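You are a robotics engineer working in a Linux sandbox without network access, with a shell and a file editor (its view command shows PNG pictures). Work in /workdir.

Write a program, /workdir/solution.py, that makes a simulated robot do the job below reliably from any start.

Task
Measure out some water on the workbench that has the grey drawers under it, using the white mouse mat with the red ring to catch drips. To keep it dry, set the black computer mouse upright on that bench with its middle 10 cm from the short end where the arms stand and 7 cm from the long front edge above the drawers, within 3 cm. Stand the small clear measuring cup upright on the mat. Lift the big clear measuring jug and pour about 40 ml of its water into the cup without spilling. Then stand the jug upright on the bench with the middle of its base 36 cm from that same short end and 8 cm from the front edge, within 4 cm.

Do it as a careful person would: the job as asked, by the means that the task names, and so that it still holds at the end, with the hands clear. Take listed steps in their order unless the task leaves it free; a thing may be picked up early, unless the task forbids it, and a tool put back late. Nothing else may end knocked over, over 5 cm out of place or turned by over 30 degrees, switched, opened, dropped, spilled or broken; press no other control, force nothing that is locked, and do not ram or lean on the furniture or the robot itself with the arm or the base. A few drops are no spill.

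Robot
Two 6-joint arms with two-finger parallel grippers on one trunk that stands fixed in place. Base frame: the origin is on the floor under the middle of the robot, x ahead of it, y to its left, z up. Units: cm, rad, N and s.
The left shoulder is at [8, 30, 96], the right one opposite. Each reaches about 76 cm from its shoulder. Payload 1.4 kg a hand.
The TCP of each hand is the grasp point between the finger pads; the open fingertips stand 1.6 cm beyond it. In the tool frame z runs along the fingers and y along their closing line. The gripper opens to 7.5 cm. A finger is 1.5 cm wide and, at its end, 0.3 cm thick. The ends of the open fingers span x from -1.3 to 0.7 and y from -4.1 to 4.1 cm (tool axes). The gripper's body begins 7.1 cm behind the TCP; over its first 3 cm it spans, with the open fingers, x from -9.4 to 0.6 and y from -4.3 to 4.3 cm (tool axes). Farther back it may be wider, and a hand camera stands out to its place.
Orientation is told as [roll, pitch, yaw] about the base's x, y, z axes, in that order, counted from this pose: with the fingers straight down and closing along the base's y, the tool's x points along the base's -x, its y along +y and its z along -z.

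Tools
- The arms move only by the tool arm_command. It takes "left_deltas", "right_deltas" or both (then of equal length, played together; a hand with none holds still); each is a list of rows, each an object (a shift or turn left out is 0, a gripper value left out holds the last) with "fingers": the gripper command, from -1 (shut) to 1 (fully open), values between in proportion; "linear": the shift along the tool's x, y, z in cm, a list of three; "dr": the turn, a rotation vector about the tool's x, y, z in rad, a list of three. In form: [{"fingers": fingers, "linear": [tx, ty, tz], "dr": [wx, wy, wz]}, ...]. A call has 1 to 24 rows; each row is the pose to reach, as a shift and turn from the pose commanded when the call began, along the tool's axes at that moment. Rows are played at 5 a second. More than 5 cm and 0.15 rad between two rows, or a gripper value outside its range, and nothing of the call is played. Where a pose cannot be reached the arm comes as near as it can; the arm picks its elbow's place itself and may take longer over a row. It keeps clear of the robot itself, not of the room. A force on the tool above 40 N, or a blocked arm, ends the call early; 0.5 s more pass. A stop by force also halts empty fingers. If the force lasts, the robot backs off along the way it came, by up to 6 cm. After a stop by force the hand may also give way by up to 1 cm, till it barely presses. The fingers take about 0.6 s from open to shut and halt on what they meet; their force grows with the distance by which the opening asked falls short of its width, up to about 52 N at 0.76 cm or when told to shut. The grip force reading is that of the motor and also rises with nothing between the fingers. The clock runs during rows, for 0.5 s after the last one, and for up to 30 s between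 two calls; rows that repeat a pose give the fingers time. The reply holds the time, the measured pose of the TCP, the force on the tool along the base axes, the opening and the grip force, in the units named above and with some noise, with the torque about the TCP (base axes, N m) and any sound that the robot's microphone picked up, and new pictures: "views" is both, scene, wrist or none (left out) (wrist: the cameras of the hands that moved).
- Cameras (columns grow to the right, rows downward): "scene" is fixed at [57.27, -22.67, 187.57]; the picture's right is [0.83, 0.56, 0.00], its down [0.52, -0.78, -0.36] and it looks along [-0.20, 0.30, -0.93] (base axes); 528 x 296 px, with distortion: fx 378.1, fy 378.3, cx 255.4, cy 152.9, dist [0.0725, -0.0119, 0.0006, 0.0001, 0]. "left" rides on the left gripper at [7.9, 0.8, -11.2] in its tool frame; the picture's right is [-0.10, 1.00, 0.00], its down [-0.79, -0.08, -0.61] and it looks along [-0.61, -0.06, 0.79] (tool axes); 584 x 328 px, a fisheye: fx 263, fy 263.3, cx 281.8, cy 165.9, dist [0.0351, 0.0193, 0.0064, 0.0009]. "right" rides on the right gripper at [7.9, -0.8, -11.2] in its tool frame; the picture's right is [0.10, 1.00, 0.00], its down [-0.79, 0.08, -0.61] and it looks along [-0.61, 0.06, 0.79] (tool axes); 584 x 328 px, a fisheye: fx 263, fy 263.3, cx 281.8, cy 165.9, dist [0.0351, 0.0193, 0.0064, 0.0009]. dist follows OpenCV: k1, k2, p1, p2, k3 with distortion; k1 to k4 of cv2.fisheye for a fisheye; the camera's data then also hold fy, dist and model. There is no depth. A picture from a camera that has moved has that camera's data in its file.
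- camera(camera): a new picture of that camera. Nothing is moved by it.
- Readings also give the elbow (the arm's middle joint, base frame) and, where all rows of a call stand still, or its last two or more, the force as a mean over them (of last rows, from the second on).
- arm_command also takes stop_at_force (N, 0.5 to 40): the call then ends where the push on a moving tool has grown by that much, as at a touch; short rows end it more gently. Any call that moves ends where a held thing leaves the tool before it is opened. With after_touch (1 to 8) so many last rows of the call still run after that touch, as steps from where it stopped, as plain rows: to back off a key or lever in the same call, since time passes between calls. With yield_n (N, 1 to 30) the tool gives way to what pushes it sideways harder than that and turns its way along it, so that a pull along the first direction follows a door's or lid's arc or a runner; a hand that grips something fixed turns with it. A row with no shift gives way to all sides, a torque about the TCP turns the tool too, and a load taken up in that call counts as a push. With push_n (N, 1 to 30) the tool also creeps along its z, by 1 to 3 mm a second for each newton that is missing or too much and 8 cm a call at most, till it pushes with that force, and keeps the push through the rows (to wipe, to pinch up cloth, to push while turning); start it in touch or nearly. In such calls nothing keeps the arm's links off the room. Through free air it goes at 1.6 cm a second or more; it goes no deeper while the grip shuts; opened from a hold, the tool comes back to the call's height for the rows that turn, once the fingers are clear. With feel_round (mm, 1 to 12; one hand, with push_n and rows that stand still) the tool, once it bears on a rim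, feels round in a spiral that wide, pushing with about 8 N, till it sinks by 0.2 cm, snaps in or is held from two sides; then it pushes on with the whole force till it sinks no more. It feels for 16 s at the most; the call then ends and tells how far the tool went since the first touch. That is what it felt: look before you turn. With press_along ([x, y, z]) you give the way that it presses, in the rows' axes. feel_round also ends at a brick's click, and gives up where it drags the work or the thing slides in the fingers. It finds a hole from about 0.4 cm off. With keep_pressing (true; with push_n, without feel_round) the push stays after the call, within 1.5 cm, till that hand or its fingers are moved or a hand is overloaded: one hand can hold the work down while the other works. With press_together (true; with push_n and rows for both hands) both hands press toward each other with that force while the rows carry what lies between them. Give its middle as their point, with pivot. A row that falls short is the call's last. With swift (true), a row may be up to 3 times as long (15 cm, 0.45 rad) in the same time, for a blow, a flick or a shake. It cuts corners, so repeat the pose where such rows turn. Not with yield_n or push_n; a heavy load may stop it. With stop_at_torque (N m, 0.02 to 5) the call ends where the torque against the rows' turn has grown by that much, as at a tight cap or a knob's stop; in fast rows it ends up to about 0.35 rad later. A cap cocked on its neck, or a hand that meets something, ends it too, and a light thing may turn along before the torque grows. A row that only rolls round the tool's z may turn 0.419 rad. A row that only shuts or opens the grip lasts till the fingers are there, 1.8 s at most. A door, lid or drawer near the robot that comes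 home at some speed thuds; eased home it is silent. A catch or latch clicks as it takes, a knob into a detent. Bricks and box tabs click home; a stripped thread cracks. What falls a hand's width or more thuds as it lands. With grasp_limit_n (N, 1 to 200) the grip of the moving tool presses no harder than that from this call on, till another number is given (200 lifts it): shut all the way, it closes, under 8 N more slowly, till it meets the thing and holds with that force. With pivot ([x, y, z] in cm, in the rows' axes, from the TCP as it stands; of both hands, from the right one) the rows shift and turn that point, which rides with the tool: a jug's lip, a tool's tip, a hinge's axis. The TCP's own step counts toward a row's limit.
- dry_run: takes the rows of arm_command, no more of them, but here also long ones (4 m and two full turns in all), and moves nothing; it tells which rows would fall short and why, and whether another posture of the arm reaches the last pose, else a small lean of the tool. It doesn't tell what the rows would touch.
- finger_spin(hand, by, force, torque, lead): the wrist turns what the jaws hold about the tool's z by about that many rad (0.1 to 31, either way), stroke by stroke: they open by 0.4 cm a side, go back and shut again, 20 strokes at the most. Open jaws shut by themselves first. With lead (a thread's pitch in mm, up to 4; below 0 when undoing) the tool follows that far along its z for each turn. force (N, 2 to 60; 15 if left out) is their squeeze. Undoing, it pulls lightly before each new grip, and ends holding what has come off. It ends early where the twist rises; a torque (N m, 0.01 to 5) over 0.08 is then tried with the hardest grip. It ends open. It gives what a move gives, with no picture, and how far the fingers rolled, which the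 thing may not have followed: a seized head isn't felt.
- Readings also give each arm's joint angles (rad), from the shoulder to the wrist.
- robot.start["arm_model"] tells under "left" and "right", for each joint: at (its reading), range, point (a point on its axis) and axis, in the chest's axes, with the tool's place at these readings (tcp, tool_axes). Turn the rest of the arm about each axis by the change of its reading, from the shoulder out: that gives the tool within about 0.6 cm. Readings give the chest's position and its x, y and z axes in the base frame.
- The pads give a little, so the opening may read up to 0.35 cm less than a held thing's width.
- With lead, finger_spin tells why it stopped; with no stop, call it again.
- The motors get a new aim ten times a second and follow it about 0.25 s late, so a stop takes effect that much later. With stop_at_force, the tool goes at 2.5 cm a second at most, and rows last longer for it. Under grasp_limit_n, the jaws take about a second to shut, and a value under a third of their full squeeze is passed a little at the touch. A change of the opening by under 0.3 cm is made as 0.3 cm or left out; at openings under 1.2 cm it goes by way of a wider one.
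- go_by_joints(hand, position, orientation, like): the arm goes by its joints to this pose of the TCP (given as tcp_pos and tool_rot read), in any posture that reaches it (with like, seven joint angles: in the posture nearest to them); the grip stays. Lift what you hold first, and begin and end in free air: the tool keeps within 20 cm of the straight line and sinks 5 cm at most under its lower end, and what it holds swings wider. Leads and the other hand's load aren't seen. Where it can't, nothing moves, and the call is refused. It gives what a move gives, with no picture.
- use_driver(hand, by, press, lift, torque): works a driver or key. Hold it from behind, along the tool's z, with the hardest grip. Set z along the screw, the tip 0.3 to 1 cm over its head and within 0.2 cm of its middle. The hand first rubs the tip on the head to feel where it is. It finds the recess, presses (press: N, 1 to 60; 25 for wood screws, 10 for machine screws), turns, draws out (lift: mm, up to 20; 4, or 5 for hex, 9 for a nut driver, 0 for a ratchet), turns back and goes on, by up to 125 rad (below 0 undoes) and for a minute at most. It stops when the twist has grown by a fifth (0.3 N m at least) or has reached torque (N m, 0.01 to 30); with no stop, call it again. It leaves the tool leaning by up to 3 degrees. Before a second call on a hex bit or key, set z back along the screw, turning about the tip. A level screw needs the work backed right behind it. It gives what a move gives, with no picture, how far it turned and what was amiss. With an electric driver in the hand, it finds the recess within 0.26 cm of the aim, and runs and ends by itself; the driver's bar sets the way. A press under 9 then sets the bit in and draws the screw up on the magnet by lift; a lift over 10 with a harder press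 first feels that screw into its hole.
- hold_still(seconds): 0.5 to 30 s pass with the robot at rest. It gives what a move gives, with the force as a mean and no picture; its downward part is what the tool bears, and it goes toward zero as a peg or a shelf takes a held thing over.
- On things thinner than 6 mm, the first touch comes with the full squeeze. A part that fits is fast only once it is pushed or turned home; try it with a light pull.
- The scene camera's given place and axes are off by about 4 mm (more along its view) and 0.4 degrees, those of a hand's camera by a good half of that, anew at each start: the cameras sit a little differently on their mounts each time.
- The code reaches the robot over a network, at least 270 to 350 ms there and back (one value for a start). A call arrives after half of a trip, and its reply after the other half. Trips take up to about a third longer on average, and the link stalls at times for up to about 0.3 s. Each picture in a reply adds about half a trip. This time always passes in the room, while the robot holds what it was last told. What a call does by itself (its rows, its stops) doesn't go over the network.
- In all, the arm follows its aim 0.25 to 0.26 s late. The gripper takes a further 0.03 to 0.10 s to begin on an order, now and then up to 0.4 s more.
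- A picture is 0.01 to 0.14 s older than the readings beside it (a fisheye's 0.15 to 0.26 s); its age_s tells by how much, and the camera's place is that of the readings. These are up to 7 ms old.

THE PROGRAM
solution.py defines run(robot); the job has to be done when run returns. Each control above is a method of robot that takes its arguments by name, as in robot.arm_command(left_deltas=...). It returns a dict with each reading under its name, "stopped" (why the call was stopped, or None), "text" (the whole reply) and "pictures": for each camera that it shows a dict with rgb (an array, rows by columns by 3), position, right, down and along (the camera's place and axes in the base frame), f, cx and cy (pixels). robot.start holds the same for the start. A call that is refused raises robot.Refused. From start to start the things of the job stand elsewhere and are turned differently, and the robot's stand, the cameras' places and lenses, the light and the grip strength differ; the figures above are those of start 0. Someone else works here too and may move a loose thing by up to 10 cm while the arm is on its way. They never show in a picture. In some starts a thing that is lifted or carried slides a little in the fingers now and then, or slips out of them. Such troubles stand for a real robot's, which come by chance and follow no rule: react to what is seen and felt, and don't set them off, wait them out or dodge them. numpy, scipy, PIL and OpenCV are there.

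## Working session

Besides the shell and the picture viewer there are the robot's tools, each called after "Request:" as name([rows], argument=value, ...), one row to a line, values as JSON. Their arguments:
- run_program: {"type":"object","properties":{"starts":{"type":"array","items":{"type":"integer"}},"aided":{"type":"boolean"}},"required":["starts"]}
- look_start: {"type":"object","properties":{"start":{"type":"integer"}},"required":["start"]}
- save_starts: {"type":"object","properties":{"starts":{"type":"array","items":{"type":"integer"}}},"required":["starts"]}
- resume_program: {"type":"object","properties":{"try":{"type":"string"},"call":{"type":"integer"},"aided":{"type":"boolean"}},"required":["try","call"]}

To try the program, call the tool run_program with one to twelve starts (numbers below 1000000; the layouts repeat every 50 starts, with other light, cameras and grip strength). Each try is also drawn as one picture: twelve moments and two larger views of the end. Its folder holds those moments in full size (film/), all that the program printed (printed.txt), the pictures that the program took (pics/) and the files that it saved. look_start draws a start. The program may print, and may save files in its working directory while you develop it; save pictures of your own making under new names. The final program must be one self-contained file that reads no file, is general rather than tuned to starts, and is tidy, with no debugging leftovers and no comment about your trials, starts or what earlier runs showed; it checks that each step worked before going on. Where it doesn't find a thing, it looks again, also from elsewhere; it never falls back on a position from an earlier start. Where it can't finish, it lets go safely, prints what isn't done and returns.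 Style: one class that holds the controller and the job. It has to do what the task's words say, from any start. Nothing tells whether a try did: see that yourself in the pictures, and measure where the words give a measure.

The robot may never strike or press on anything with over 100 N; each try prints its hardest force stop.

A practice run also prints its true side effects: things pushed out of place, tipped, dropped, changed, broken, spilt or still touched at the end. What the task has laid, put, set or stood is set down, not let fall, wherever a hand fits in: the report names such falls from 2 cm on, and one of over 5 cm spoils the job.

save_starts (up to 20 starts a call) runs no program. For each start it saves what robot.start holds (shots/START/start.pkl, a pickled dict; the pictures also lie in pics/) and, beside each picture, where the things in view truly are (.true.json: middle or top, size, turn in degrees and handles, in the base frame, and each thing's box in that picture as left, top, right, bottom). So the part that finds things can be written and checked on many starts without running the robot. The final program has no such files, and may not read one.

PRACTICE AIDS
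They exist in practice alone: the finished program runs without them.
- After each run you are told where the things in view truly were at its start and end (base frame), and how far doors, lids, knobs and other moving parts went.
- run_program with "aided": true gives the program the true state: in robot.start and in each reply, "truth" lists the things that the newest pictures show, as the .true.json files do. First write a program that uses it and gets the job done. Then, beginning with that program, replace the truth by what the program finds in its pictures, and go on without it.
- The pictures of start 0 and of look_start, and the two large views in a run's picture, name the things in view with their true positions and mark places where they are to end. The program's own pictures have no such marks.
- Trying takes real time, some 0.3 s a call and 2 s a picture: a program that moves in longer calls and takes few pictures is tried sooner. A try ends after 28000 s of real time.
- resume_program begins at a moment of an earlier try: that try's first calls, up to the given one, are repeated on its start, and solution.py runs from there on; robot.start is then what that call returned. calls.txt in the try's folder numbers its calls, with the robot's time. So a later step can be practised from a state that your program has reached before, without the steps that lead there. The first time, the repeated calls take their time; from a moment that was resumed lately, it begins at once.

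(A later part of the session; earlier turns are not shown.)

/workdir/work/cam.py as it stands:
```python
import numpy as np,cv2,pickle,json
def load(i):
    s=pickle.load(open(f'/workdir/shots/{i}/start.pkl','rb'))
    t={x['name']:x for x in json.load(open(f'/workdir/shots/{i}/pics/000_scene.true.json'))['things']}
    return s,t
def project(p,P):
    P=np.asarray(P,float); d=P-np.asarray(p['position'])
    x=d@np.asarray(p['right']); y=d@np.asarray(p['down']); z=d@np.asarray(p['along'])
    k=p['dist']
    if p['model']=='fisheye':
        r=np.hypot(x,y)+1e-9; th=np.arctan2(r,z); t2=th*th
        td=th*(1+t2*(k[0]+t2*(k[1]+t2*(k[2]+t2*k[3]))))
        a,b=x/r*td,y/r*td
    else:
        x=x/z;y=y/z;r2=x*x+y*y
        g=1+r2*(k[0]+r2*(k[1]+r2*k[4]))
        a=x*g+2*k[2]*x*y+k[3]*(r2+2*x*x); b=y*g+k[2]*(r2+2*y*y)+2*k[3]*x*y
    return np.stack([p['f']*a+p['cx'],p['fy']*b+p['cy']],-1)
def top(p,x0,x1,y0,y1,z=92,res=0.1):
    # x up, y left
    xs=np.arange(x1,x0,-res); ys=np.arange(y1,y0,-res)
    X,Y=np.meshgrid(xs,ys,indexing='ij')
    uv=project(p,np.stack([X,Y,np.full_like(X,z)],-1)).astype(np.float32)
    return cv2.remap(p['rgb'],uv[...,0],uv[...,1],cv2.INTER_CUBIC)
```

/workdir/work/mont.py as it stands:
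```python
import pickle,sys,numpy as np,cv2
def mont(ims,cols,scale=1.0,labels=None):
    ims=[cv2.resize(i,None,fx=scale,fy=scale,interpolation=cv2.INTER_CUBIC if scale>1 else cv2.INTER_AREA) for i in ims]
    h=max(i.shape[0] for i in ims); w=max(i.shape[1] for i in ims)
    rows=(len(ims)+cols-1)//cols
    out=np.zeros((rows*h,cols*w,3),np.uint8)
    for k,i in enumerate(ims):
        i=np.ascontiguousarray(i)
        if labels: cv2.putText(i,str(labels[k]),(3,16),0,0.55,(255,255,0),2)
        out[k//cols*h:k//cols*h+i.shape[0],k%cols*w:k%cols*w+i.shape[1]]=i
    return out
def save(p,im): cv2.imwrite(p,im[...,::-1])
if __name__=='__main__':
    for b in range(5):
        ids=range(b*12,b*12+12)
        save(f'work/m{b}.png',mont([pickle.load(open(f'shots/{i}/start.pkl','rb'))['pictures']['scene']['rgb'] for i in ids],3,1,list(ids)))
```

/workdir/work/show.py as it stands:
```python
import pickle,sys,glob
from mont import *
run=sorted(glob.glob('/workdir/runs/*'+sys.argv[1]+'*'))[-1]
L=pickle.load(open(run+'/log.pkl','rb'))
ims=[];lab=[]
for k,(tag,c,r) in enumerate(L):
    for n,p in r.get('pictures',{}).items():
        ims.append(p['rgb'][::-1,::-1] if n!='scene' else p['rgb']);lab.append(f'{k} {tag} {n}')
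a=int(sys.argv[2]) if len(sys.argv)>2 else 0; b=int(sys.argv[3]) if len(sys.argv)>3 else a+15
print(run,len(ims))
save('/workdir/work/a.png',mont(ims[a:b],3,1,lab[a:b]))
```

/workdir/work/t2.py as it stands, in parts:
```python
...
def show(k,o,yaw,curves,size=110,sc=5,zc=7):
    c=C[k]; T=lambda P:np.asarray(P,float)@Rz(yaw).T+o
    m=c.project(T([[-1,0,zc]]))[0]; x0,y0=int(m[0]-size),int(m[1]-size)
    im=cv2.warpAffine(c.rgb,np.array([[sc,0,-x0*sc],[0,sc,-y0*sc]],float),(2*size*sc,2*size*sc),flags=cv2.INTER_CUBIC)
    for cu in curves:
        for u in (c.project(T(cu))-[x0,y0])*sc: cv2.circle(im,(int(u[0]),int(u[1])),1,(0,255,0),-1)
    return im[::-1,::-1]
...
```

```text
    [('mouse', [49.6, 4.9, 94.2], -117.0), ('g cup', [46.2, -17.5, 94.5], 172.0), ('e pad', [54.2, 1.8, 92.1], -115.0), ('g jug', [56.2, 26.2, 99.2], 36.0)]
up right t 12.1 pos [ 30.2  -29.85 104.22] err [0.2  0.15 0.22] rerr [ 0.2 -0.7  0.5] F [3.4, 0.8, 1.8] T [0.0, -0.07, 0.09] gap 7.49 0.0
m1 left t 14.3 pos [ 35.73  13.59 105.26] err [-0.22  0.11  0.07] rerr [ 0.1 -0.2  0.5] F [-1.0, 1.7, -1.4] T [0.01, 0.04, 0.06] gap 7.49 0.0
    [('mouse', [49.6, 4.9, 94.2], -117.0), ('g cup', [46.2, -17.5, 94.5], 172.0), ('e pad', [54.2, 1.8, 92.1], -115.0), ('g jug', [56.2, 26.2, 99.2], 36.0)]
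m2 left t 16.5 pos [ 47.13   5.49 100.39] err [-0.23  0.35  0.03] rerr [-0.2 -0.1 -0.1] F [-2.9, 2.1, -0.7] T [0.04, 0.02, -0.03] gap 7.49 0.0
    [('mouse', [49.6, 4.9, 94.2], -117.0), ('g cup', [46.2, -17.5, 94.5], 172.0), ('e pad', [54.2, 1.8, 92.1], -115.0), ('g jug', [56.2, 26.2, 99.2], 36.0)]
j1 left t 19.4 pos [ 36.61  24.25 110.11] err [ 0.26 -0.27  0.15] rerr [ 0.2 -0.6 -0.2] F [2.2, -0.2, 1.1] T [0.0, -0.05, -0.05] gap 7.49 0.2
    [('mouse', [49.6, 4.9, 94.2], -117.0), ('g cup', [46.2, -17.5, 94.5], 172.0), ('e pad', [54.2, 1.8, 92.1], -115.0), ('g jug', [56.2, 26.2, 99.2], 36.0)]
j2 left t 21.5 pos [ 39.76  31.5  110.16] err [-0.03 -0.02 -0.22] rerr [ 0.1 -0.4  0.5] F [-2.2, -1.7, -2.9] T [0.01, -0.02, 0.03] gap 7.49 0.0
    [('mouse', [49.6, 4.9, 94.2], -117.0), ('g cup', [46.2, -17.5, 94.5], 172.0), ('e pad', [54.2, 1.8, 92.1], -115.0), ('g jug', [56.2, 26.2, 99.2], 36.0)]
j3 left t 23.5 pos [ 43.52  35.41 109.95] err [-0.09 -0.16 -0.1 ] rerr [0.3 0.  0.1] F [-3.0, -2.7, -3.2] T [0.05, -0.02, 0.02] gap 7.49 0.1
    [('mouse', [49.6, 4.9, 94.2], -117.0), ('g cup', [46.2, -17.5, 94.5], 172.0), ('e pad', [54.2, 1.8, 92.1], -115.0), ('g jug', [56.2, 26.2, 99.2], 36.0)]
j4 left t 25.9 pos [ 50.11  40.57 104.62] err [0.15 0.03 0.57] rerr [ 0.3 -0.6 -0.2] F [0.4, -0.1, 1.5] T [0.01, 0.02, -0.02] gap 0.0 39.3
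    [('mouse', [49.6, 4.9, 94.2], -117.0), ('g cup', [46.2, -17.5, 94.5], 172.0), ('e pad', [54.2, 1.8, 92.1], -115.0), ('g jug', [56.2, 26.2, 99.2], 36.0)]
prej left t 29.3 pos [ 58.41  36.56 102.23] err [-0.18 -0.    0.23] rerr [ 0.5 -0.1  0.4] F [-3.1, -3.1, -2.3] T [0.07, -0.01, 0.02] gap 3.89 0.1
    {'name': 'measuring jug', 'centre': [56.2, 26.2, 99.2], 'size': [17.3, 12.0, 14.5], 'yaw': 36.0, 'tilt': 0, 'foot_top_z': [92.0, 106.5], 'handles': [[62.7, 30.9, 100.0]]}

start 39: the program ran to its end; ended at 31 s after 14 calls; force stops 0; side effects: none; picture: runs/010_start39/film.png
truly, at the start (base frame, cm): computer mouse middle [49.6, -2.2, 94.2], turned -117.0 degrees; workbench right end top [36.1, -2.1, 92.0], turned -135.0 degrees; measuring cup middle [36.8, -15.5, 94.5], turned 135.0 degrees; mouse pad middle [54.2, -5.3, 92.1], turned -115.0 degrees; measuring jug middle [56.2, 18.1, 99.2], turned -135.0 degrees; workbench middle [113.1, 43.5, 46.0], turned -135.0 degrees; degreaser can middle [60.1, -33.5, 101.4], turned -75.0 degrees; workshop sign middle [63.8, -22.3, 104.4], turned -132.0 degrees; top chest drawer middle [75.7, 15.3, 73.7], slid to 0.0 (shut 0.0, open 38.0); second chest drawer middle [75.7, 15.4, 67.6], slid to 0.0 (shut 0.0, open 38.0)
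truly, at the end (base frame, cm): computer mouse middle [49.6, -2.2, 94.2], turned -117.0 degrees; workbench right end top [36.1, -2.1, 92.0], turned -135.0 degrees; measuring cup middle [36.8, -15.5, 94.5], turned 135.0 degrees; mouse pad middle [54.2, -5.3, 92.1], turned -115.0 degrees; measuring jug middle [56.2, 18.1, 99.2], turned -135.0 degrees; workbench middle [113.1, 43.5, 46.0], turned -135.0 degrees; degreaser can middle [60.1, -33.5, 101.4], turned -75.0 degrees; workshop sign middle [63.8, -22.3, 104.4], turned -132.0 degrees; vice handle middle [-4.0, -57.7, 96.1], turned to 3960.0 degrees (shut 0.0, open 6300.0)
truly, parts that move: top chest drawer slides from 0 (shut) to 380 (open) mm: 0 at the start, 0 to 0 on the way, 0 at the end; second chest drawer slides from 0 (shut) to 380 (open) mm: 0 at the start, 0 to 0 on the way, 0 at the end; vice handle turns from 0 (shut) to 6300 (open) degrees: 3960 at the start, 3960 to 3960 on the way, 3960 at the end; rear brake lever turns from 0 (shut) to 13 (open) degrees: -0 at the start, -0 to -0 on the way, -0 at the end
-0.4 -0.4] F [0.3, 1.0, 1.2] T [-0.07, 0.03, -0.03] gap 7.51 0.1
    [('mouse', [49.6, -2.2, 94.2], -117.0), ('g cup', [36.8, -15.5, 94.5], 135.0), ('e pad', [54.2, -5.3, 92.1], -115.0), ('g jug', [56.2, 18.1, 99.2], -135.0)]
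up right t 12.5 pos [ 29.92 -29.81 103.62] err [-0.08  0.19 -0.38] rerr [0.2 0.5 0.9] F [-0.2, 0.7, -2.8] T [0.02, -0.06, 0.03] gap 7.51 0.0
m1 left t 15.2 pos [ 35.79   6.84 105.26] err [-0.16  0.46  0.07] rerr [0.1 0.2 0.4] F [-3.0, 2.7, -2.5] T [-0.02, 0.0, 0.02] gap 7.51 0.1
    [('mouse', [49.6, -2.2, 94.2], -117.0), ('g cup', [36.8, -15.5, 94.5], 135.0), ('e pad', [54.2, -5.3, 92.1], -115.0), ('g jug', [56.2, 18.1, 99.2], -135.0)]
m2 left t 17.4 pos [ 47.13  -1.56 100.72] err [-0.23  0.4   0.36] rerr [ 0.1  0.2 -0.1] F [-2.6, 3.2, -1.6] T [0.02, 0.08, -0.07] gap 7.51 0.0
    [('mouse', [49.6, -2.2, 94.2], -117.0), ('g cup', [36.8, -15.5, 94.5], 135.0), ('e pad', [54.2, -5.3, 92.1], -115.0), ('g jug', [56.2, 18.1, 99.2], -135.0)]
j1 left t 20.3 pos [ 38.58  18.15 110.11] err [-0.05 -0.21  0.15] rerr [-0.1  0.  -0.5] F [2.1, -3.1, 1.9] T [-0.01, 0.01, 0.01] gap 7.51 0.1
    [('mouse', [49.6, -2.2, 94.2], -117.0), ('g cup', [36.8, -15.5, 94.5], 135.0), ('e pad', [54.2, -5.3, 92.1], -115.0), ('g jug', [56.2, 18.1, 99.2], -135.0)]
j2 left t 22.5 pos [ 41.81  25.25 110.41] err [-0.26 -0.11  0.03] rerr [ 0.1 -0.  -0. ] F [-2.2, -0.9, -0.8] T [0.04, 0.04, 0.05] gap 7.51 0.2
    [('mouse', [49.6, -2.2, 94.2], -117.0), ('g cup', [36.8, -15.5, 94.5], 135.0), ('e pad', [54.2, -5.3, 92.1], -115.0), ('g jug', [56.2, 18.1, 99.2], -135.0)]
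j3 left t 24.6 pos [ 45.67  29.3  110.06] err [-0.21 -0.11  0.01] rerr [0.2 0.2 0.1] F [-3.1, -2.4, -3.5] T [0.03, -0.06, 0.02] gap 7.51 0.1
    [('mouse', [49.6, -2.2, 94.2], -117.0), ('g cup', [36.8, -15.5, 94.5], 135.0), ('e pad', [54.2, -5.3, 92.1], -115.0), ('g jug', [56.2, 18.1, 99.2], -135.0)]
j4 left t 27.1 pos [ 52.16  34.5  104.6 ] err [-0.07  0.12  0.55] rerr [ 0.3 -0.6 -0. ] F [-1.6, 1.5, 1.5] T [-0.03, 0.06, -0.09] gap 0.0 43.8
    [('mouse', [49.6, -2.2, 94.2], -117.0), ('g cup', [36.8, -15.5, 94.5], 135.0), ('e pad', [54.2, -5.3, 92.1], -115.0), ('g jug', [56.2, 18.1, 99.2], -135.0)]
prej left t 30.3 pos [ 45.78  17.66 101.74] err [ 0.13  0.31 -0.26] rerr [0.3 0.5 0.6] F [3.3, 0.4, 1.0] T [0.01, 0.03, 0.06] gap 3.89 0.1
    {'name': 'measuring jug', 'centre': [56.2, 18.1, 99.2], 'size': [17.3, 12.0, 14.5], 'yaw': -135.0, 'tilt': 0, 'foot_top_z': [92.0, 106.5], 'handles': [[50.6, 12.4, 100.0]]}
```

```bash
cd /workdir
cd work; python3 show.py 010_start22
```

```text
/workdir/runs/010_start22 11
```

View /workdir/work/a.png

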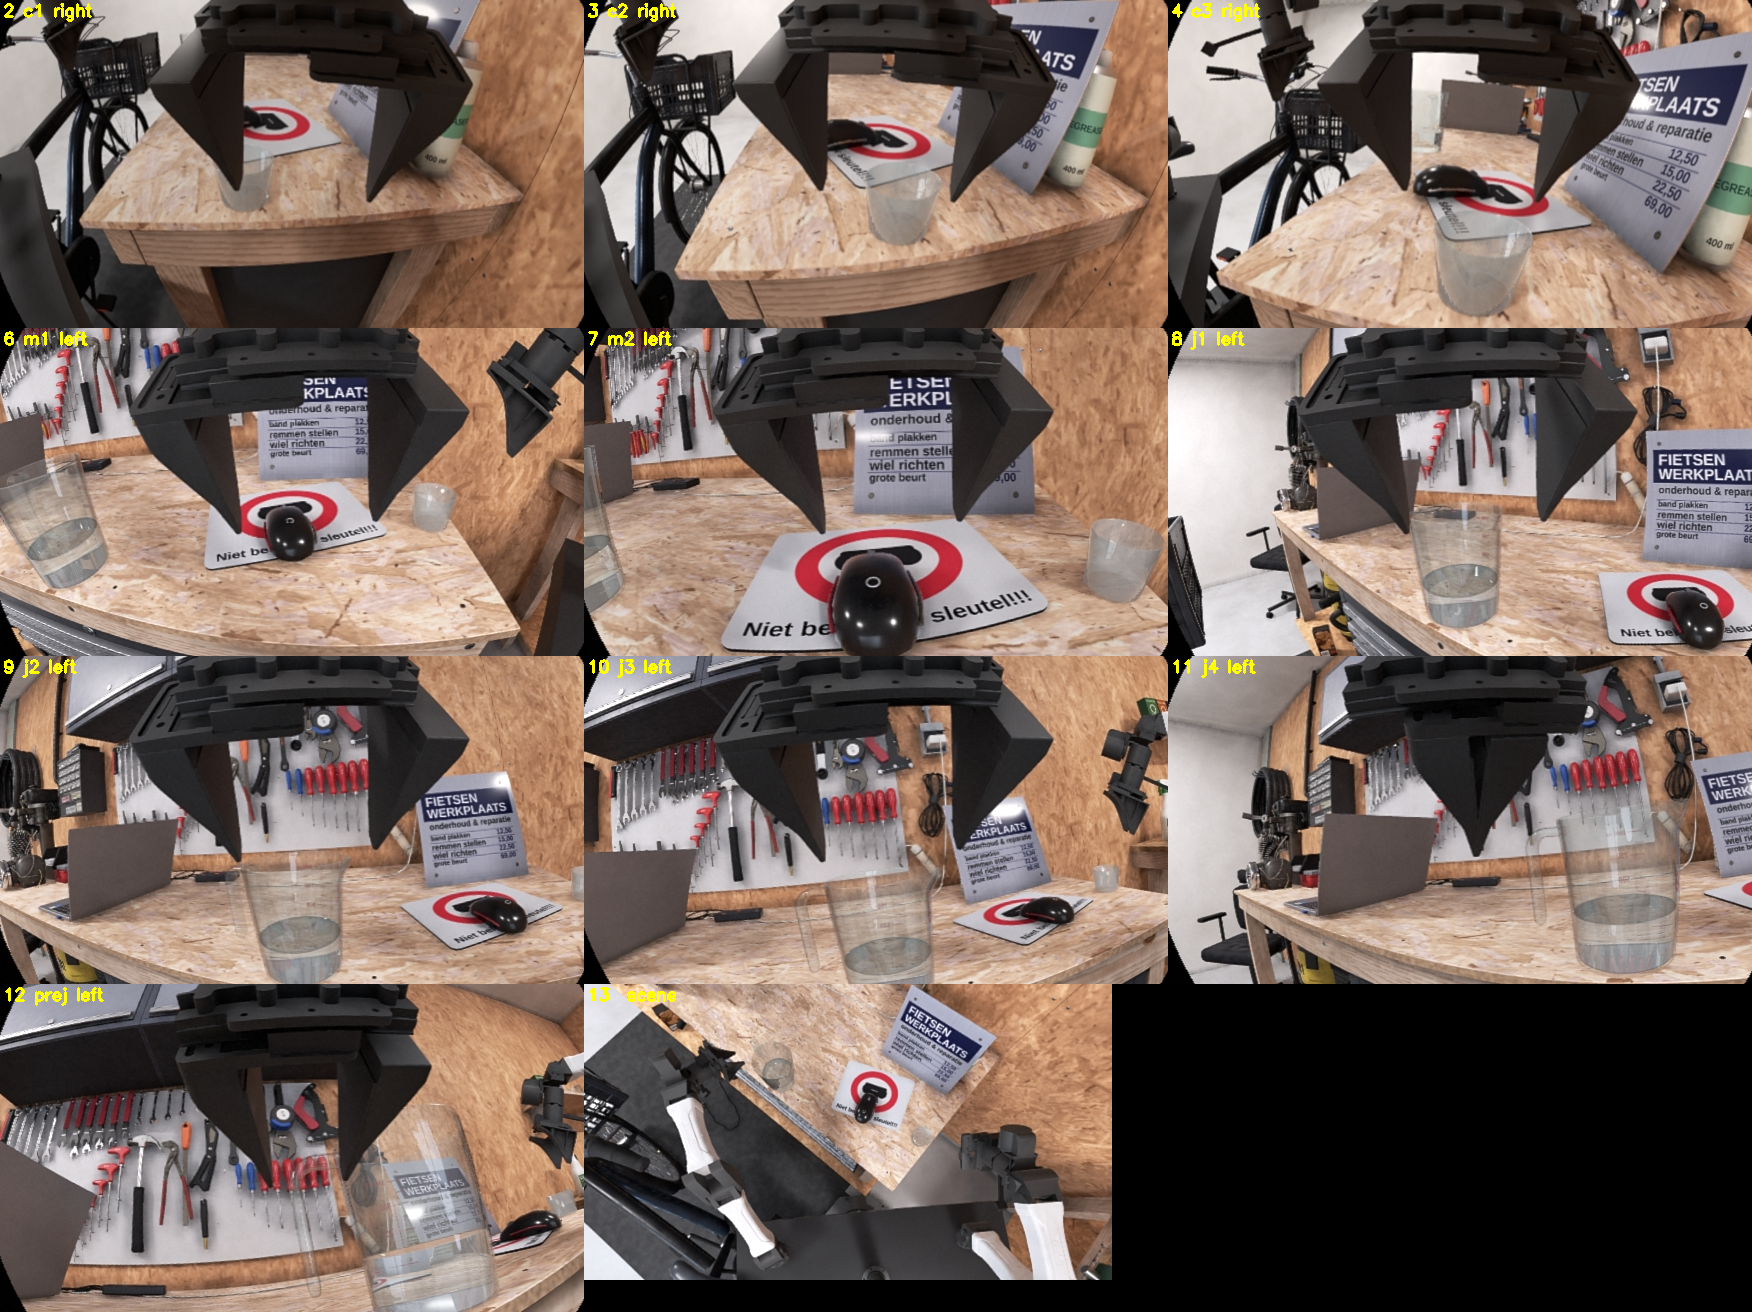

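```bash
cd /workdir; ls; ls work runs; cat solution.py
```

```text
pics
runs
shots
solution.py
start0
work
runs:
002_start1
005_start0
006_start0
007_start0
008_start0
009_start0
010_start1
010_start12
010_start13
010_start17
010_start22
010_start27
010_start3
010_start39
010_start4
010_start5
010_start6
010_start7

work:
__pycache__
a.png
c5.pkl
cam.py
dev.py
j.png
kin.py
loc.py
m0.png
m1.png
m2.png
m3.png
m4.png
mont.py
show.py
t.png
t1.py
t2.py
t3.py
import sys,os
sys.path.insert(0,'/workdir/work')
from dev import *
def run(robot):
    d=Dev(robot); S=robot.start; pickle.dump(S,open('start.pkl','wb'))
    m=np.array(T(S,'computer mouse')['centre']); c=np.array(T(S,'measuring cup')['centre']); J=T(S,'measuring jug')
    j=np.array(J['centre'])-1.5*np.array([np.cos(J['yaw']*D),np.sin(J['yaw']*D),0])
    def view(h,tg,az,dist,z,pitch,off=0,roll=0,tag=''):
        cam=np.array([tg[0],tg[1],z])-dist*np.array([np.cos(az*D),np.sin(az*D),0]); R=tool((az-off)*D,pitch*D,roll*D)
        d.move(h,cam-R@CAMP[h],R,hold=2,v=4,w=.13,views='wrist',tag=tag)
        print('   ',[(t['name'][-5:],t['centre'],t['yaw']) for t in d.last['truth'] if t['name'] in('computer mouse','measuring cup','measuring jug','mouse pad')])
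    try:
        d.move('left',[30,30,104],tool(0,20*D),tag='up',v=4)
        d.move('right',[30,-30,104],tool(0,20*D),tag='up',v=4)
        view('right',c,50,22,110,20,20,tag='c1')
        view('right',c,25,18,107,25,0,tag='c2')
        view('right',c,40,14,104,38,0,tag='c3')
        d.move('right',[30,-30,104],tool(0,30*D),tag='up',v=4)
        view('left',m,-35,28,112,25,0,tag='m1')
        view('left',m,-27,15,105,35,0,tag='m2')
        view('left',j,0,32,113,42,0,tag='j1')
        view('left',j,-25,30,112,48,0,tag='j2')
        view('left',j,-45,29,110,55,0,tag='j3')
        d.f['left']=-1
        view('left',j,-45,26,104,55,-35,tag='j4')
        h=np.array(J['handles'][0]); h[2]=102
        az=(J['yaw']+90) if J['yaw']<0 else J['yaw']-90
        a=np.array([np.cos(az*D),np.sin(az*D),0]); Rj=tool(az*D,75*D)
        d.move('left',h-7*a,Rj,f=0.05,tag='prej',hold=3,views='wrist')
        print('   ',T(d.last,'measuring jug'))
        d.pic('scene')
    finally:
        d.dump()
```

```bash
cd /workdir/work; cat kin.py dev.py loc.py cam.py mont.py show.py
```

```text
import numpy as np
from scipy.spatial.transform import Rotation as Rot
R0=np.diag([-1.,1.,-1.])
def rv(v): return Rot.from_rotvec(v).as_matrix()
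def logR(R): return Rot.from_matrix(R).as_rotvec()
def rpy2R(r): return Rot.from_euler('xyz',r).as_matrix()@R0
def R2rpy(R): return Rot.from_matrix(R@R0).as_euler('xyz')
def Rz(a): return rv([0,0,a])
def Ry(a): return rv([0,a,0])
def Rx(a): return rv([a,0,0])
D=np.pi/180
class Kin:
    def __init__(s,start,hand):
        m=start['arm_model'][hand]; ch=np.array(start['chest position'])
        s.idx=[0,1,3,4,5,6]
        s.at=np.array(m['at'])[s.idx]; s.rng=np.array(m['range'])[s.idx]
        s.pt=np.array(m['point'])[s.idx]+ch; s.ax=np.array(m['axis'])[s.idx]
        s.ax/=np.linalg.norm(s.ax,axis=1)[:,None]
        s.tcp=np.array(m['tcp'])+ch; s.R=Rot.from_matrix(np.array(m['tool_axes']).T).as_matrix()
    def fk(s,q,full=False):
        R=np.eye(3);t=np.zeros(3);P=[];A=[]
        for i in range(6):
            P.append(R@s.pt[i]+t);A.append(R@s.ax[i])
            r=rv(s.ax[i]*(q[i]-s.at[i]))
            t=t+R@(s.pt[i]-r@s.pt[i]);R=R@r
        p=R@s.tcp+t
        return (p,R@s.R,np.array(P),np.array(A)) if full else (p,R@s.R)
    def ik(s,p,R,q0=None,n=60):
        q=s.at.copy() if q0 is None else np.array(q0,float)
        for _ in range(n):
            pp,RR,P,A=s.fk(q,True)
            e=np.r_[p-pp,20*logR(R@RR.T)]
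            if np.linalg.norm(e)<1e-3: break
            J=np.vstack([np.cross(A,pp-P).T,20*A.T])
            dq=np.linalg.solve(J.T@J+1.0*np.eye(6),J.T@e)
            dq*=min(1,0.4/max(abs(dq).max(),1e-9))
            q=np.clip(q+dq,s.rng[:,0],s.rng[:,1])
        return q,np.linalg.norm(e)
import numpy as np,pickle
from kin import *
CAMP={'left':np.array([7.9,0.8,-11.2]),'right':np.array([7.9,-0.8,-11.2])}
class Dev:
    def __init__(s,robot):
        s.r=robot; s.last=robot.start; s.log=[]
        s.cmd={h:s.meas(h) for h in('left','right')}
        s.f={'left':1.,'right':1.}
    def meas(s,h): return np.array(s.last[h+'_tcp_pos'],float),rpy2R(s.last[h+'_tool_rot'])
    def rec(s,tag,rep):
        s.log.append((tag,{h:(s.cmd[h][0].copy(),s.cmd[h][1].copy()) for h in s.cmd},rep))
    def dump(s): pickle.dump(s.log,open('log.pkl','wb'))
    def rows(s,h,poses,f=None,tag='',**kw):
        if f is not None: s.f[h]=f
        for k in range(0,len(poses),24):
            p0,R0_=s.cmd[h]; ch=poses[k:k+24]
            rows=[{'fingers':s.f[h],'linear':list(map(float,R0_.T@(p-p0))),'dr':list(map(float,logR(R0_.T@R)))} for p,R in ch]
            k2=dict(kw)
            if k+24<len(poses): k2.pop('views',None)
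            s.last=s.r.arm_command(**{h+'_deltas':rows},**k2)
            s.cmd[h]=ch[-1]
            if s.last['stopped']:
                print('STOP',s.last['stopped']); s.cmd[h]=s.meas(h); break
        s.rec(tag,s.last)
        p,R=s.meas(h)
        print(tag,h,'t',s.last['time'],'pos',p,'err',np.round(p-s.cmd[h][0],2),'rerr',np.round(logR(R@s.cmd[h][1].T)/D,1),'F',s.last[h+'_force'],'T',s.last[h+'_torque'],'gap',s.last[h+'_finger_gap'],s.last[h+'_grasp_force'])
        return s.last
    def move(s,h,p,R=None,f=None,v=3.0,w=0.1,hold=0,**kw):
        p0,Ra=s.cmd[h]; p=np.array(p,float); R=Ra if R is None else R
        r=logR(Ra.T@R); n=int(max(1,np.ceil(np.linalg.norm(p-p0)/v),np.ceil(np.linalg.norm(r)/w)))
        poses=[(p0+(p-p0)*k/n,Ra@rv(r*k/n)) for k in range(1,n+1)]+[(p,R)]*hold
        return s.rows(h,poses,f,**kw)
    def pic(s,c,tag=''):
        rep=s.r.camera(camera=c); s.rec(tag,rep); return rep
def tool(az,pitch,roll=0):
    """fingers lean from straight down by pitch toward azimuth az"""
    return Rz(az)@Ry(-pitch)@R0@Rz(roll)
def T(rep,n):
    for t in rep.get('truth',[]):
        if t['name']==n: return t
def resume(d,run,k):
    L=pickle.load(open(f'/workdir/runs/{run}/log.pkl','rb')); d.cmd=dict(L[k][1]); return L
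def servo(d,h,p,R,n=2,g=1.0,v=2,w=.08,tag='',**kw):
    for i in range(n):
        pm,Rm=d.meas(h); pc,Rc=d.cmd[h]
        d.move(h,pc+g*(p-pm),rv(g*logR(R@Rm.T))@Rc,v=v,w=w,hold=1,tag=tag,**(kw if i==n-1 else {}))
        pm,Rm=d.meas(h); print('   servo err',np.round(pm-p,2),np.round(logR(Rm@R.T)/D,2))
import numpy as np,cv2
from kin import *
class Cam:
    _rays={}
    def __init__(s,p):
        s.rgb=p['rgb']; s.p=np.array(p['position'],float)
        s.R=Rot.from_matrix(np.array([p['right'],p['down'],p['along']],float).T).as_matrix()
        s.f=np.array([p['f'],p['fy']]); s.c=np.array([p['cx'],p['cy']]); s.k=np.array(p['dist'],float); s.fish=p['model']=='fisheye'
        s.p0=s.p.copy(); s.R0=s.R.copy()
    def lens(s,d):
        x,y,z=d[...,0],d[...,1],d[...,2];k=s.k
        if s.fish:
            r=np.hypot(x,y)+1e-9; th=np.arctan2(r,z); t2=th*th
            g=th*(1+t2*(k[0]+t2*(k[1]+t2*(k[2]+t2*k[3]))))/r
            a,b=x*g,y*g
        else:
            x=x/z;y=y/z;r2=np.minimum(x*x+y*y,2.5)
            g=1+r2*(k[0]+r2*(k[1]+r2*k[4]))
            a=x*g+2*k[2]*x*y+k[3]*(r2+2*x*x); b=y*g+k[2]*(r2+2*y*y)+2*k[3]*x*y
        return np.stack([a,b],-1)*s.f+s.c
    def project(s,P): return s.lens((np.asarray(P,float)-s.p)@s.R)
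    def unlens(s,uv):
        uv=np.asarray(uv,float); a=(uv-s.c)/s.f;k=s.k
        if s.fish:
            r=np.linalg.norm(a,axis=-1)+1e-9; th=r.copy()
            for _ in range(8):
                t2=th*th; th=th-(th*(1+t2*(k[0]+t2*(k[1]+t2*(k[2]+t2*k[3]))))-r)/(1+t2*(3*k[0]+t2*(5*k[1]+t2*(7*k[2]+9*t2*k[3]))))
            return np.concatenate([a*(np.sin(th)/r)[...,None],np.cos(th)[...,None]],-1)
        d=np.concatenate([a,np.ones(a.shape[:-1]+(1,))],-1)
        for _ in range(10): d[...,:2]-=(s.lens(d)-uv)/s.f
        return d/np.linalg.norm(d,axis=-1,keepdims=True)
    def rays(s):
        key=(tuple(s.f),tuple(s.c))
        if key not in s._rays:
            h,w=s.rgb.shape[:2]; s._rays[key]=s.unlens(np.stack(np.meshgrid(np.arange(w),np.arange(h)),-1))
        return s._rays[key]
    def hit(s,uv,z):
        d=s.unlens(uv)@s.R.T; return s.p+d*((z-s.p[2])/d[...,2])[...,None]
def sample(im,uv,interp=cv2.INTER_LINEAR):
    uv=uv.astype(np.float32); return cv2.remap(im,uv[...,0],uv[...,1],interp)
def loggray(rgb): return np.log(rgb.astype(np.float32).mean(2)+12)
def band(g,m,a,b):
    m=m.astype(np.float32)
    G=lambda s:cv2.GaussianBlur(g*m,(0,0),s)/(cv2.GaussianBlur(m,(0,0),s)+1e-4)
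    return (G(a)-G(b))*m
def locate(c,scene,corner,ang,dbg=None):
    h,w=c.rgb.shape[:2]; gi=loggray(c.rgb); gs=loggray(scene.rgb)
    free=cv2.erode((cv2.GaussianBlur(c.rgb.max(2),(0,0),1.5)>75).astype(np.uint8),np.ones((3,3)))>0
    U=np.array([np.cos(ang),np.sin(ang)]);V=np.array([U[1],-U[0]])
    for it,(srch,sig,hp) in enumerate([(34,1.6,20),(10,1.3,14),(4,1.0,12),(3,1.0,12)]):
        d=c.rays()@c.R.T; t=(92-c.p[2])/np.minimum(d[...,2],-1e-3); P=c.p+d*t[...,None]
        uv=scene.project(P); q=P[...,:2]-corner; u=q@U; v=q@V
        ok=(d[...,2]<-0.12)&(t<70)&(u>0.7)&(v>0.7)&(v<45)&(uv>1).all(-1)&(uv[...,0]<526)&(uv[...,1]<294)
        S=sample(gs,uv,cv2.INTER_CUBIC); ok&=S>np.log(70)
        A=np.clip(band(S,ok,sig*.7,6),-.1,.1); B=np.clip(band(gi,free,sig,6),-.1,.1)
        Bp=cv2.copyMakeBorder(B,srch,srch,srch,srch,cv2.BORDER_CONSTANT)
        X=[];Y=[];W=[]
        for y in range(hp,h-hp,hp):
            for x in range(hp+6,w-hp-6,hp):
                sl=np.s_[y-hp:y+hp+1,x-hp:x+hp+1]
                if ok[sl].mean()<0.6 or not ok[y,x]: continue
                r=cv2.matchTemplate(Bp[y-hp:y+hp+1+2*srch,x-hp:x+hp+1+2*srch],A[sl],cv2.TM_CCOEFF_NORMED)
                _,m,_,(i,j)=cv2.minMaxLoc(r)
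                if m<0.45 or i in(0,2*srch) or j in(0,2*srch): continue
                di=.5*(r[j,i-1]-r[j,i+1])/(r[j,i-1]-2*m+r[j,i+1]-1e-9); dj=.5*(r[j-1,i]-r[j+1,i])/(r[j-1,i]-2*m+r[j+1,i]-1e-9)
                X.append(P[y,x]);Y.append([x+i-srch+di,y+j-srch+dj]);W.append(m)
        if len(X)<6: return None
        X=np.array(X);Y=np.array(Y);W=np.array(W)**2
        if it==0:
            e=Y-c.project(X); dd=np.linalg.norm(e[:,None]-e[None],axis=2); b=((dd<8)*W).sum(1).argmax(); keep=dd[b]<16
            X,Y,W=X[keep],Y[keep],W[keep]
        for sc in ([30,10,5,3,2,2,2] if it==0 else [4,2,1,1,1,1]):
            d=(X-c.p)@c.R; f0=c.lens(d); e=Y-f0
            J=np.stack([(c.lens((X-c.p-1e-4*a)@c.R)-f0) for a in np.eye(3)]+[(c.lens((X-c.p)@(rv(1e-4*a)@c.R))-f0) for a in np.eye(3)],-1)/1e-4
            wt=W/(1+(e**2).sum(1)/sc**2)
            pr=np.r_[[1/1.5**2]*3,[1/.08**2]*3]; x0=np.r_[c.p-c.p0,logR(c.R@c.R0.T)]
            H=np.einsum('n,nki,nkj->ij',wt,J,J)+np.diag(pr); dx=np.linalg.solve(H,np.einsum('n,nki,nk->i',wt,J,e)-pr*x0)
            c.p=c.p+dx[:3]; c.R=rv(dx[3:])@c.R
        e=np.linalg.norm(Y-c.project(X),axis=1)
    if dbg is not None: dbg.append((A,B,Y,e))
    return (e<1.2).sum(),len(e),np.median(e),np.sqrt(np.diag(np.linalg.inv(H)))
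import numpy as np,cv2,pickle,json
def load(i):
    s=pickle.load(open(f'/workdir/shots/{i}/start.pkl','rb'))
    t={x['name']:x for x in json.load(open(f'/workdir/shots/{i}/pics/000_scene.true.json'))['things']}
    return s,t
def project(p,P):
    P=np.asarray(P,float); d=P-np.asarray(p['position'])
    x=d@np.asarray(p['right']); y=d@np.asarray(p['down']); z=d@np.asarray(p['along'])
    k=p['dist']
    if p['model']=='fisheye':
        r=np.hypot(x,y)+1e-9; th=np.arctan2(r,z); t2=th*th
        td=th*(1+t2*(k[0]+t2*(k[1]+t2*(k[2]+t2*k[3]))))
        a,b=x/r*td,y/r*td
    else:
        x=x/z;y=y/z;r2=x*x+y*y
        g=1+r2*(k[0]+r2*(k[1]+r2*k[4]))
        a=x*g+2*k[2]*x*y+k[3]*(r2+2*x*x); b=y*g+k[2]*(r2+2*y*y)+2*k[3]*x*y
    return np.stack([p['f']*a+p['cx'],p['fy']*b+p['cy']],-1)
def top(p,x0,x1,y0,y1,z=92,res=0.1):
    # x up, y left
    xs=np.arange(x1,x0,-res); ys=np.arange(y1,y0,-res)
    X,Y=np.meshgrid(xs,ys,indexing='ij')
    uv=project(p,np.stack([X,Y,np.full_like(X,z)],-1)).astype(np.float32)
    return cv2.remap(p['rgb'],uv[...,0],uv[...,1],cv2.INTER_CUBIC)
import pickle,sys,numpy as np,cv2
def mont(ims,cols,scale=1.0,labels=None):
    ims=[cv2.resize(i,None,fx=scale,fy=scale,interpolation=cv2.INTER_CUBIC if scale>1 else cv2.INTER_AREA) for i in ims]
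    h=max(i.shape[0] for i in ims); w=max(i.shape[1] for i in ims)
    rows=(len(ims)+cols-1)//cols
    out=np.zeros((rows*h,cols*w,3),np.uint8)
    for k,i in enumerate(ims):
        i=np.ascontiguousarray(i)
        if labels: cv2.putText(i,str(labels[k]),(3,16),0,0.55,(255,255,0),2)
        out[k//cols*h:k//cols*h+i.shape[0],k%cols*w:k%cols*w+i.shape[1]]=i
    return out
def save(p,im): cv2.imwrite(p,im[...,::-1])
if __name__=='__main__':
    for b in range(5):
        ids=range(b*12,b*12+12)
        save(f'work/m{b}.png',mont([pickle.load(open(f'shots/{i}/start.pkl','rb'))['pictures']['scene']['rgb'] for i in ids],3,1,list(ids)))
import pickle,sys,glob
from mont import *
run=sorted(glob.glob('/workdir/runs/*'+sys.argv[1]+'*'))[-1]
L=pickle.load(open(run+'/log.pkl','rb'))
ims=[];lab=[]
for k,(tag,c,r) in enumerate(L):
    for n,p in r.get('pictures',{}).items():
        ims.append(p['rgb'][::-1,::-1] if n!='scene' else p['rgb']);lab.append(f'{k} {tag} {n}')
a=int(sys.argv[2]) if len(sys.argv)>2 else 0; b=int(sys.argv[3]) if len(sys.argv)>3 else a+15
print(run,len(ims))
save('/workdir/work/a.png',mont(ims[a:b],3,1,lab[a:b]))
```

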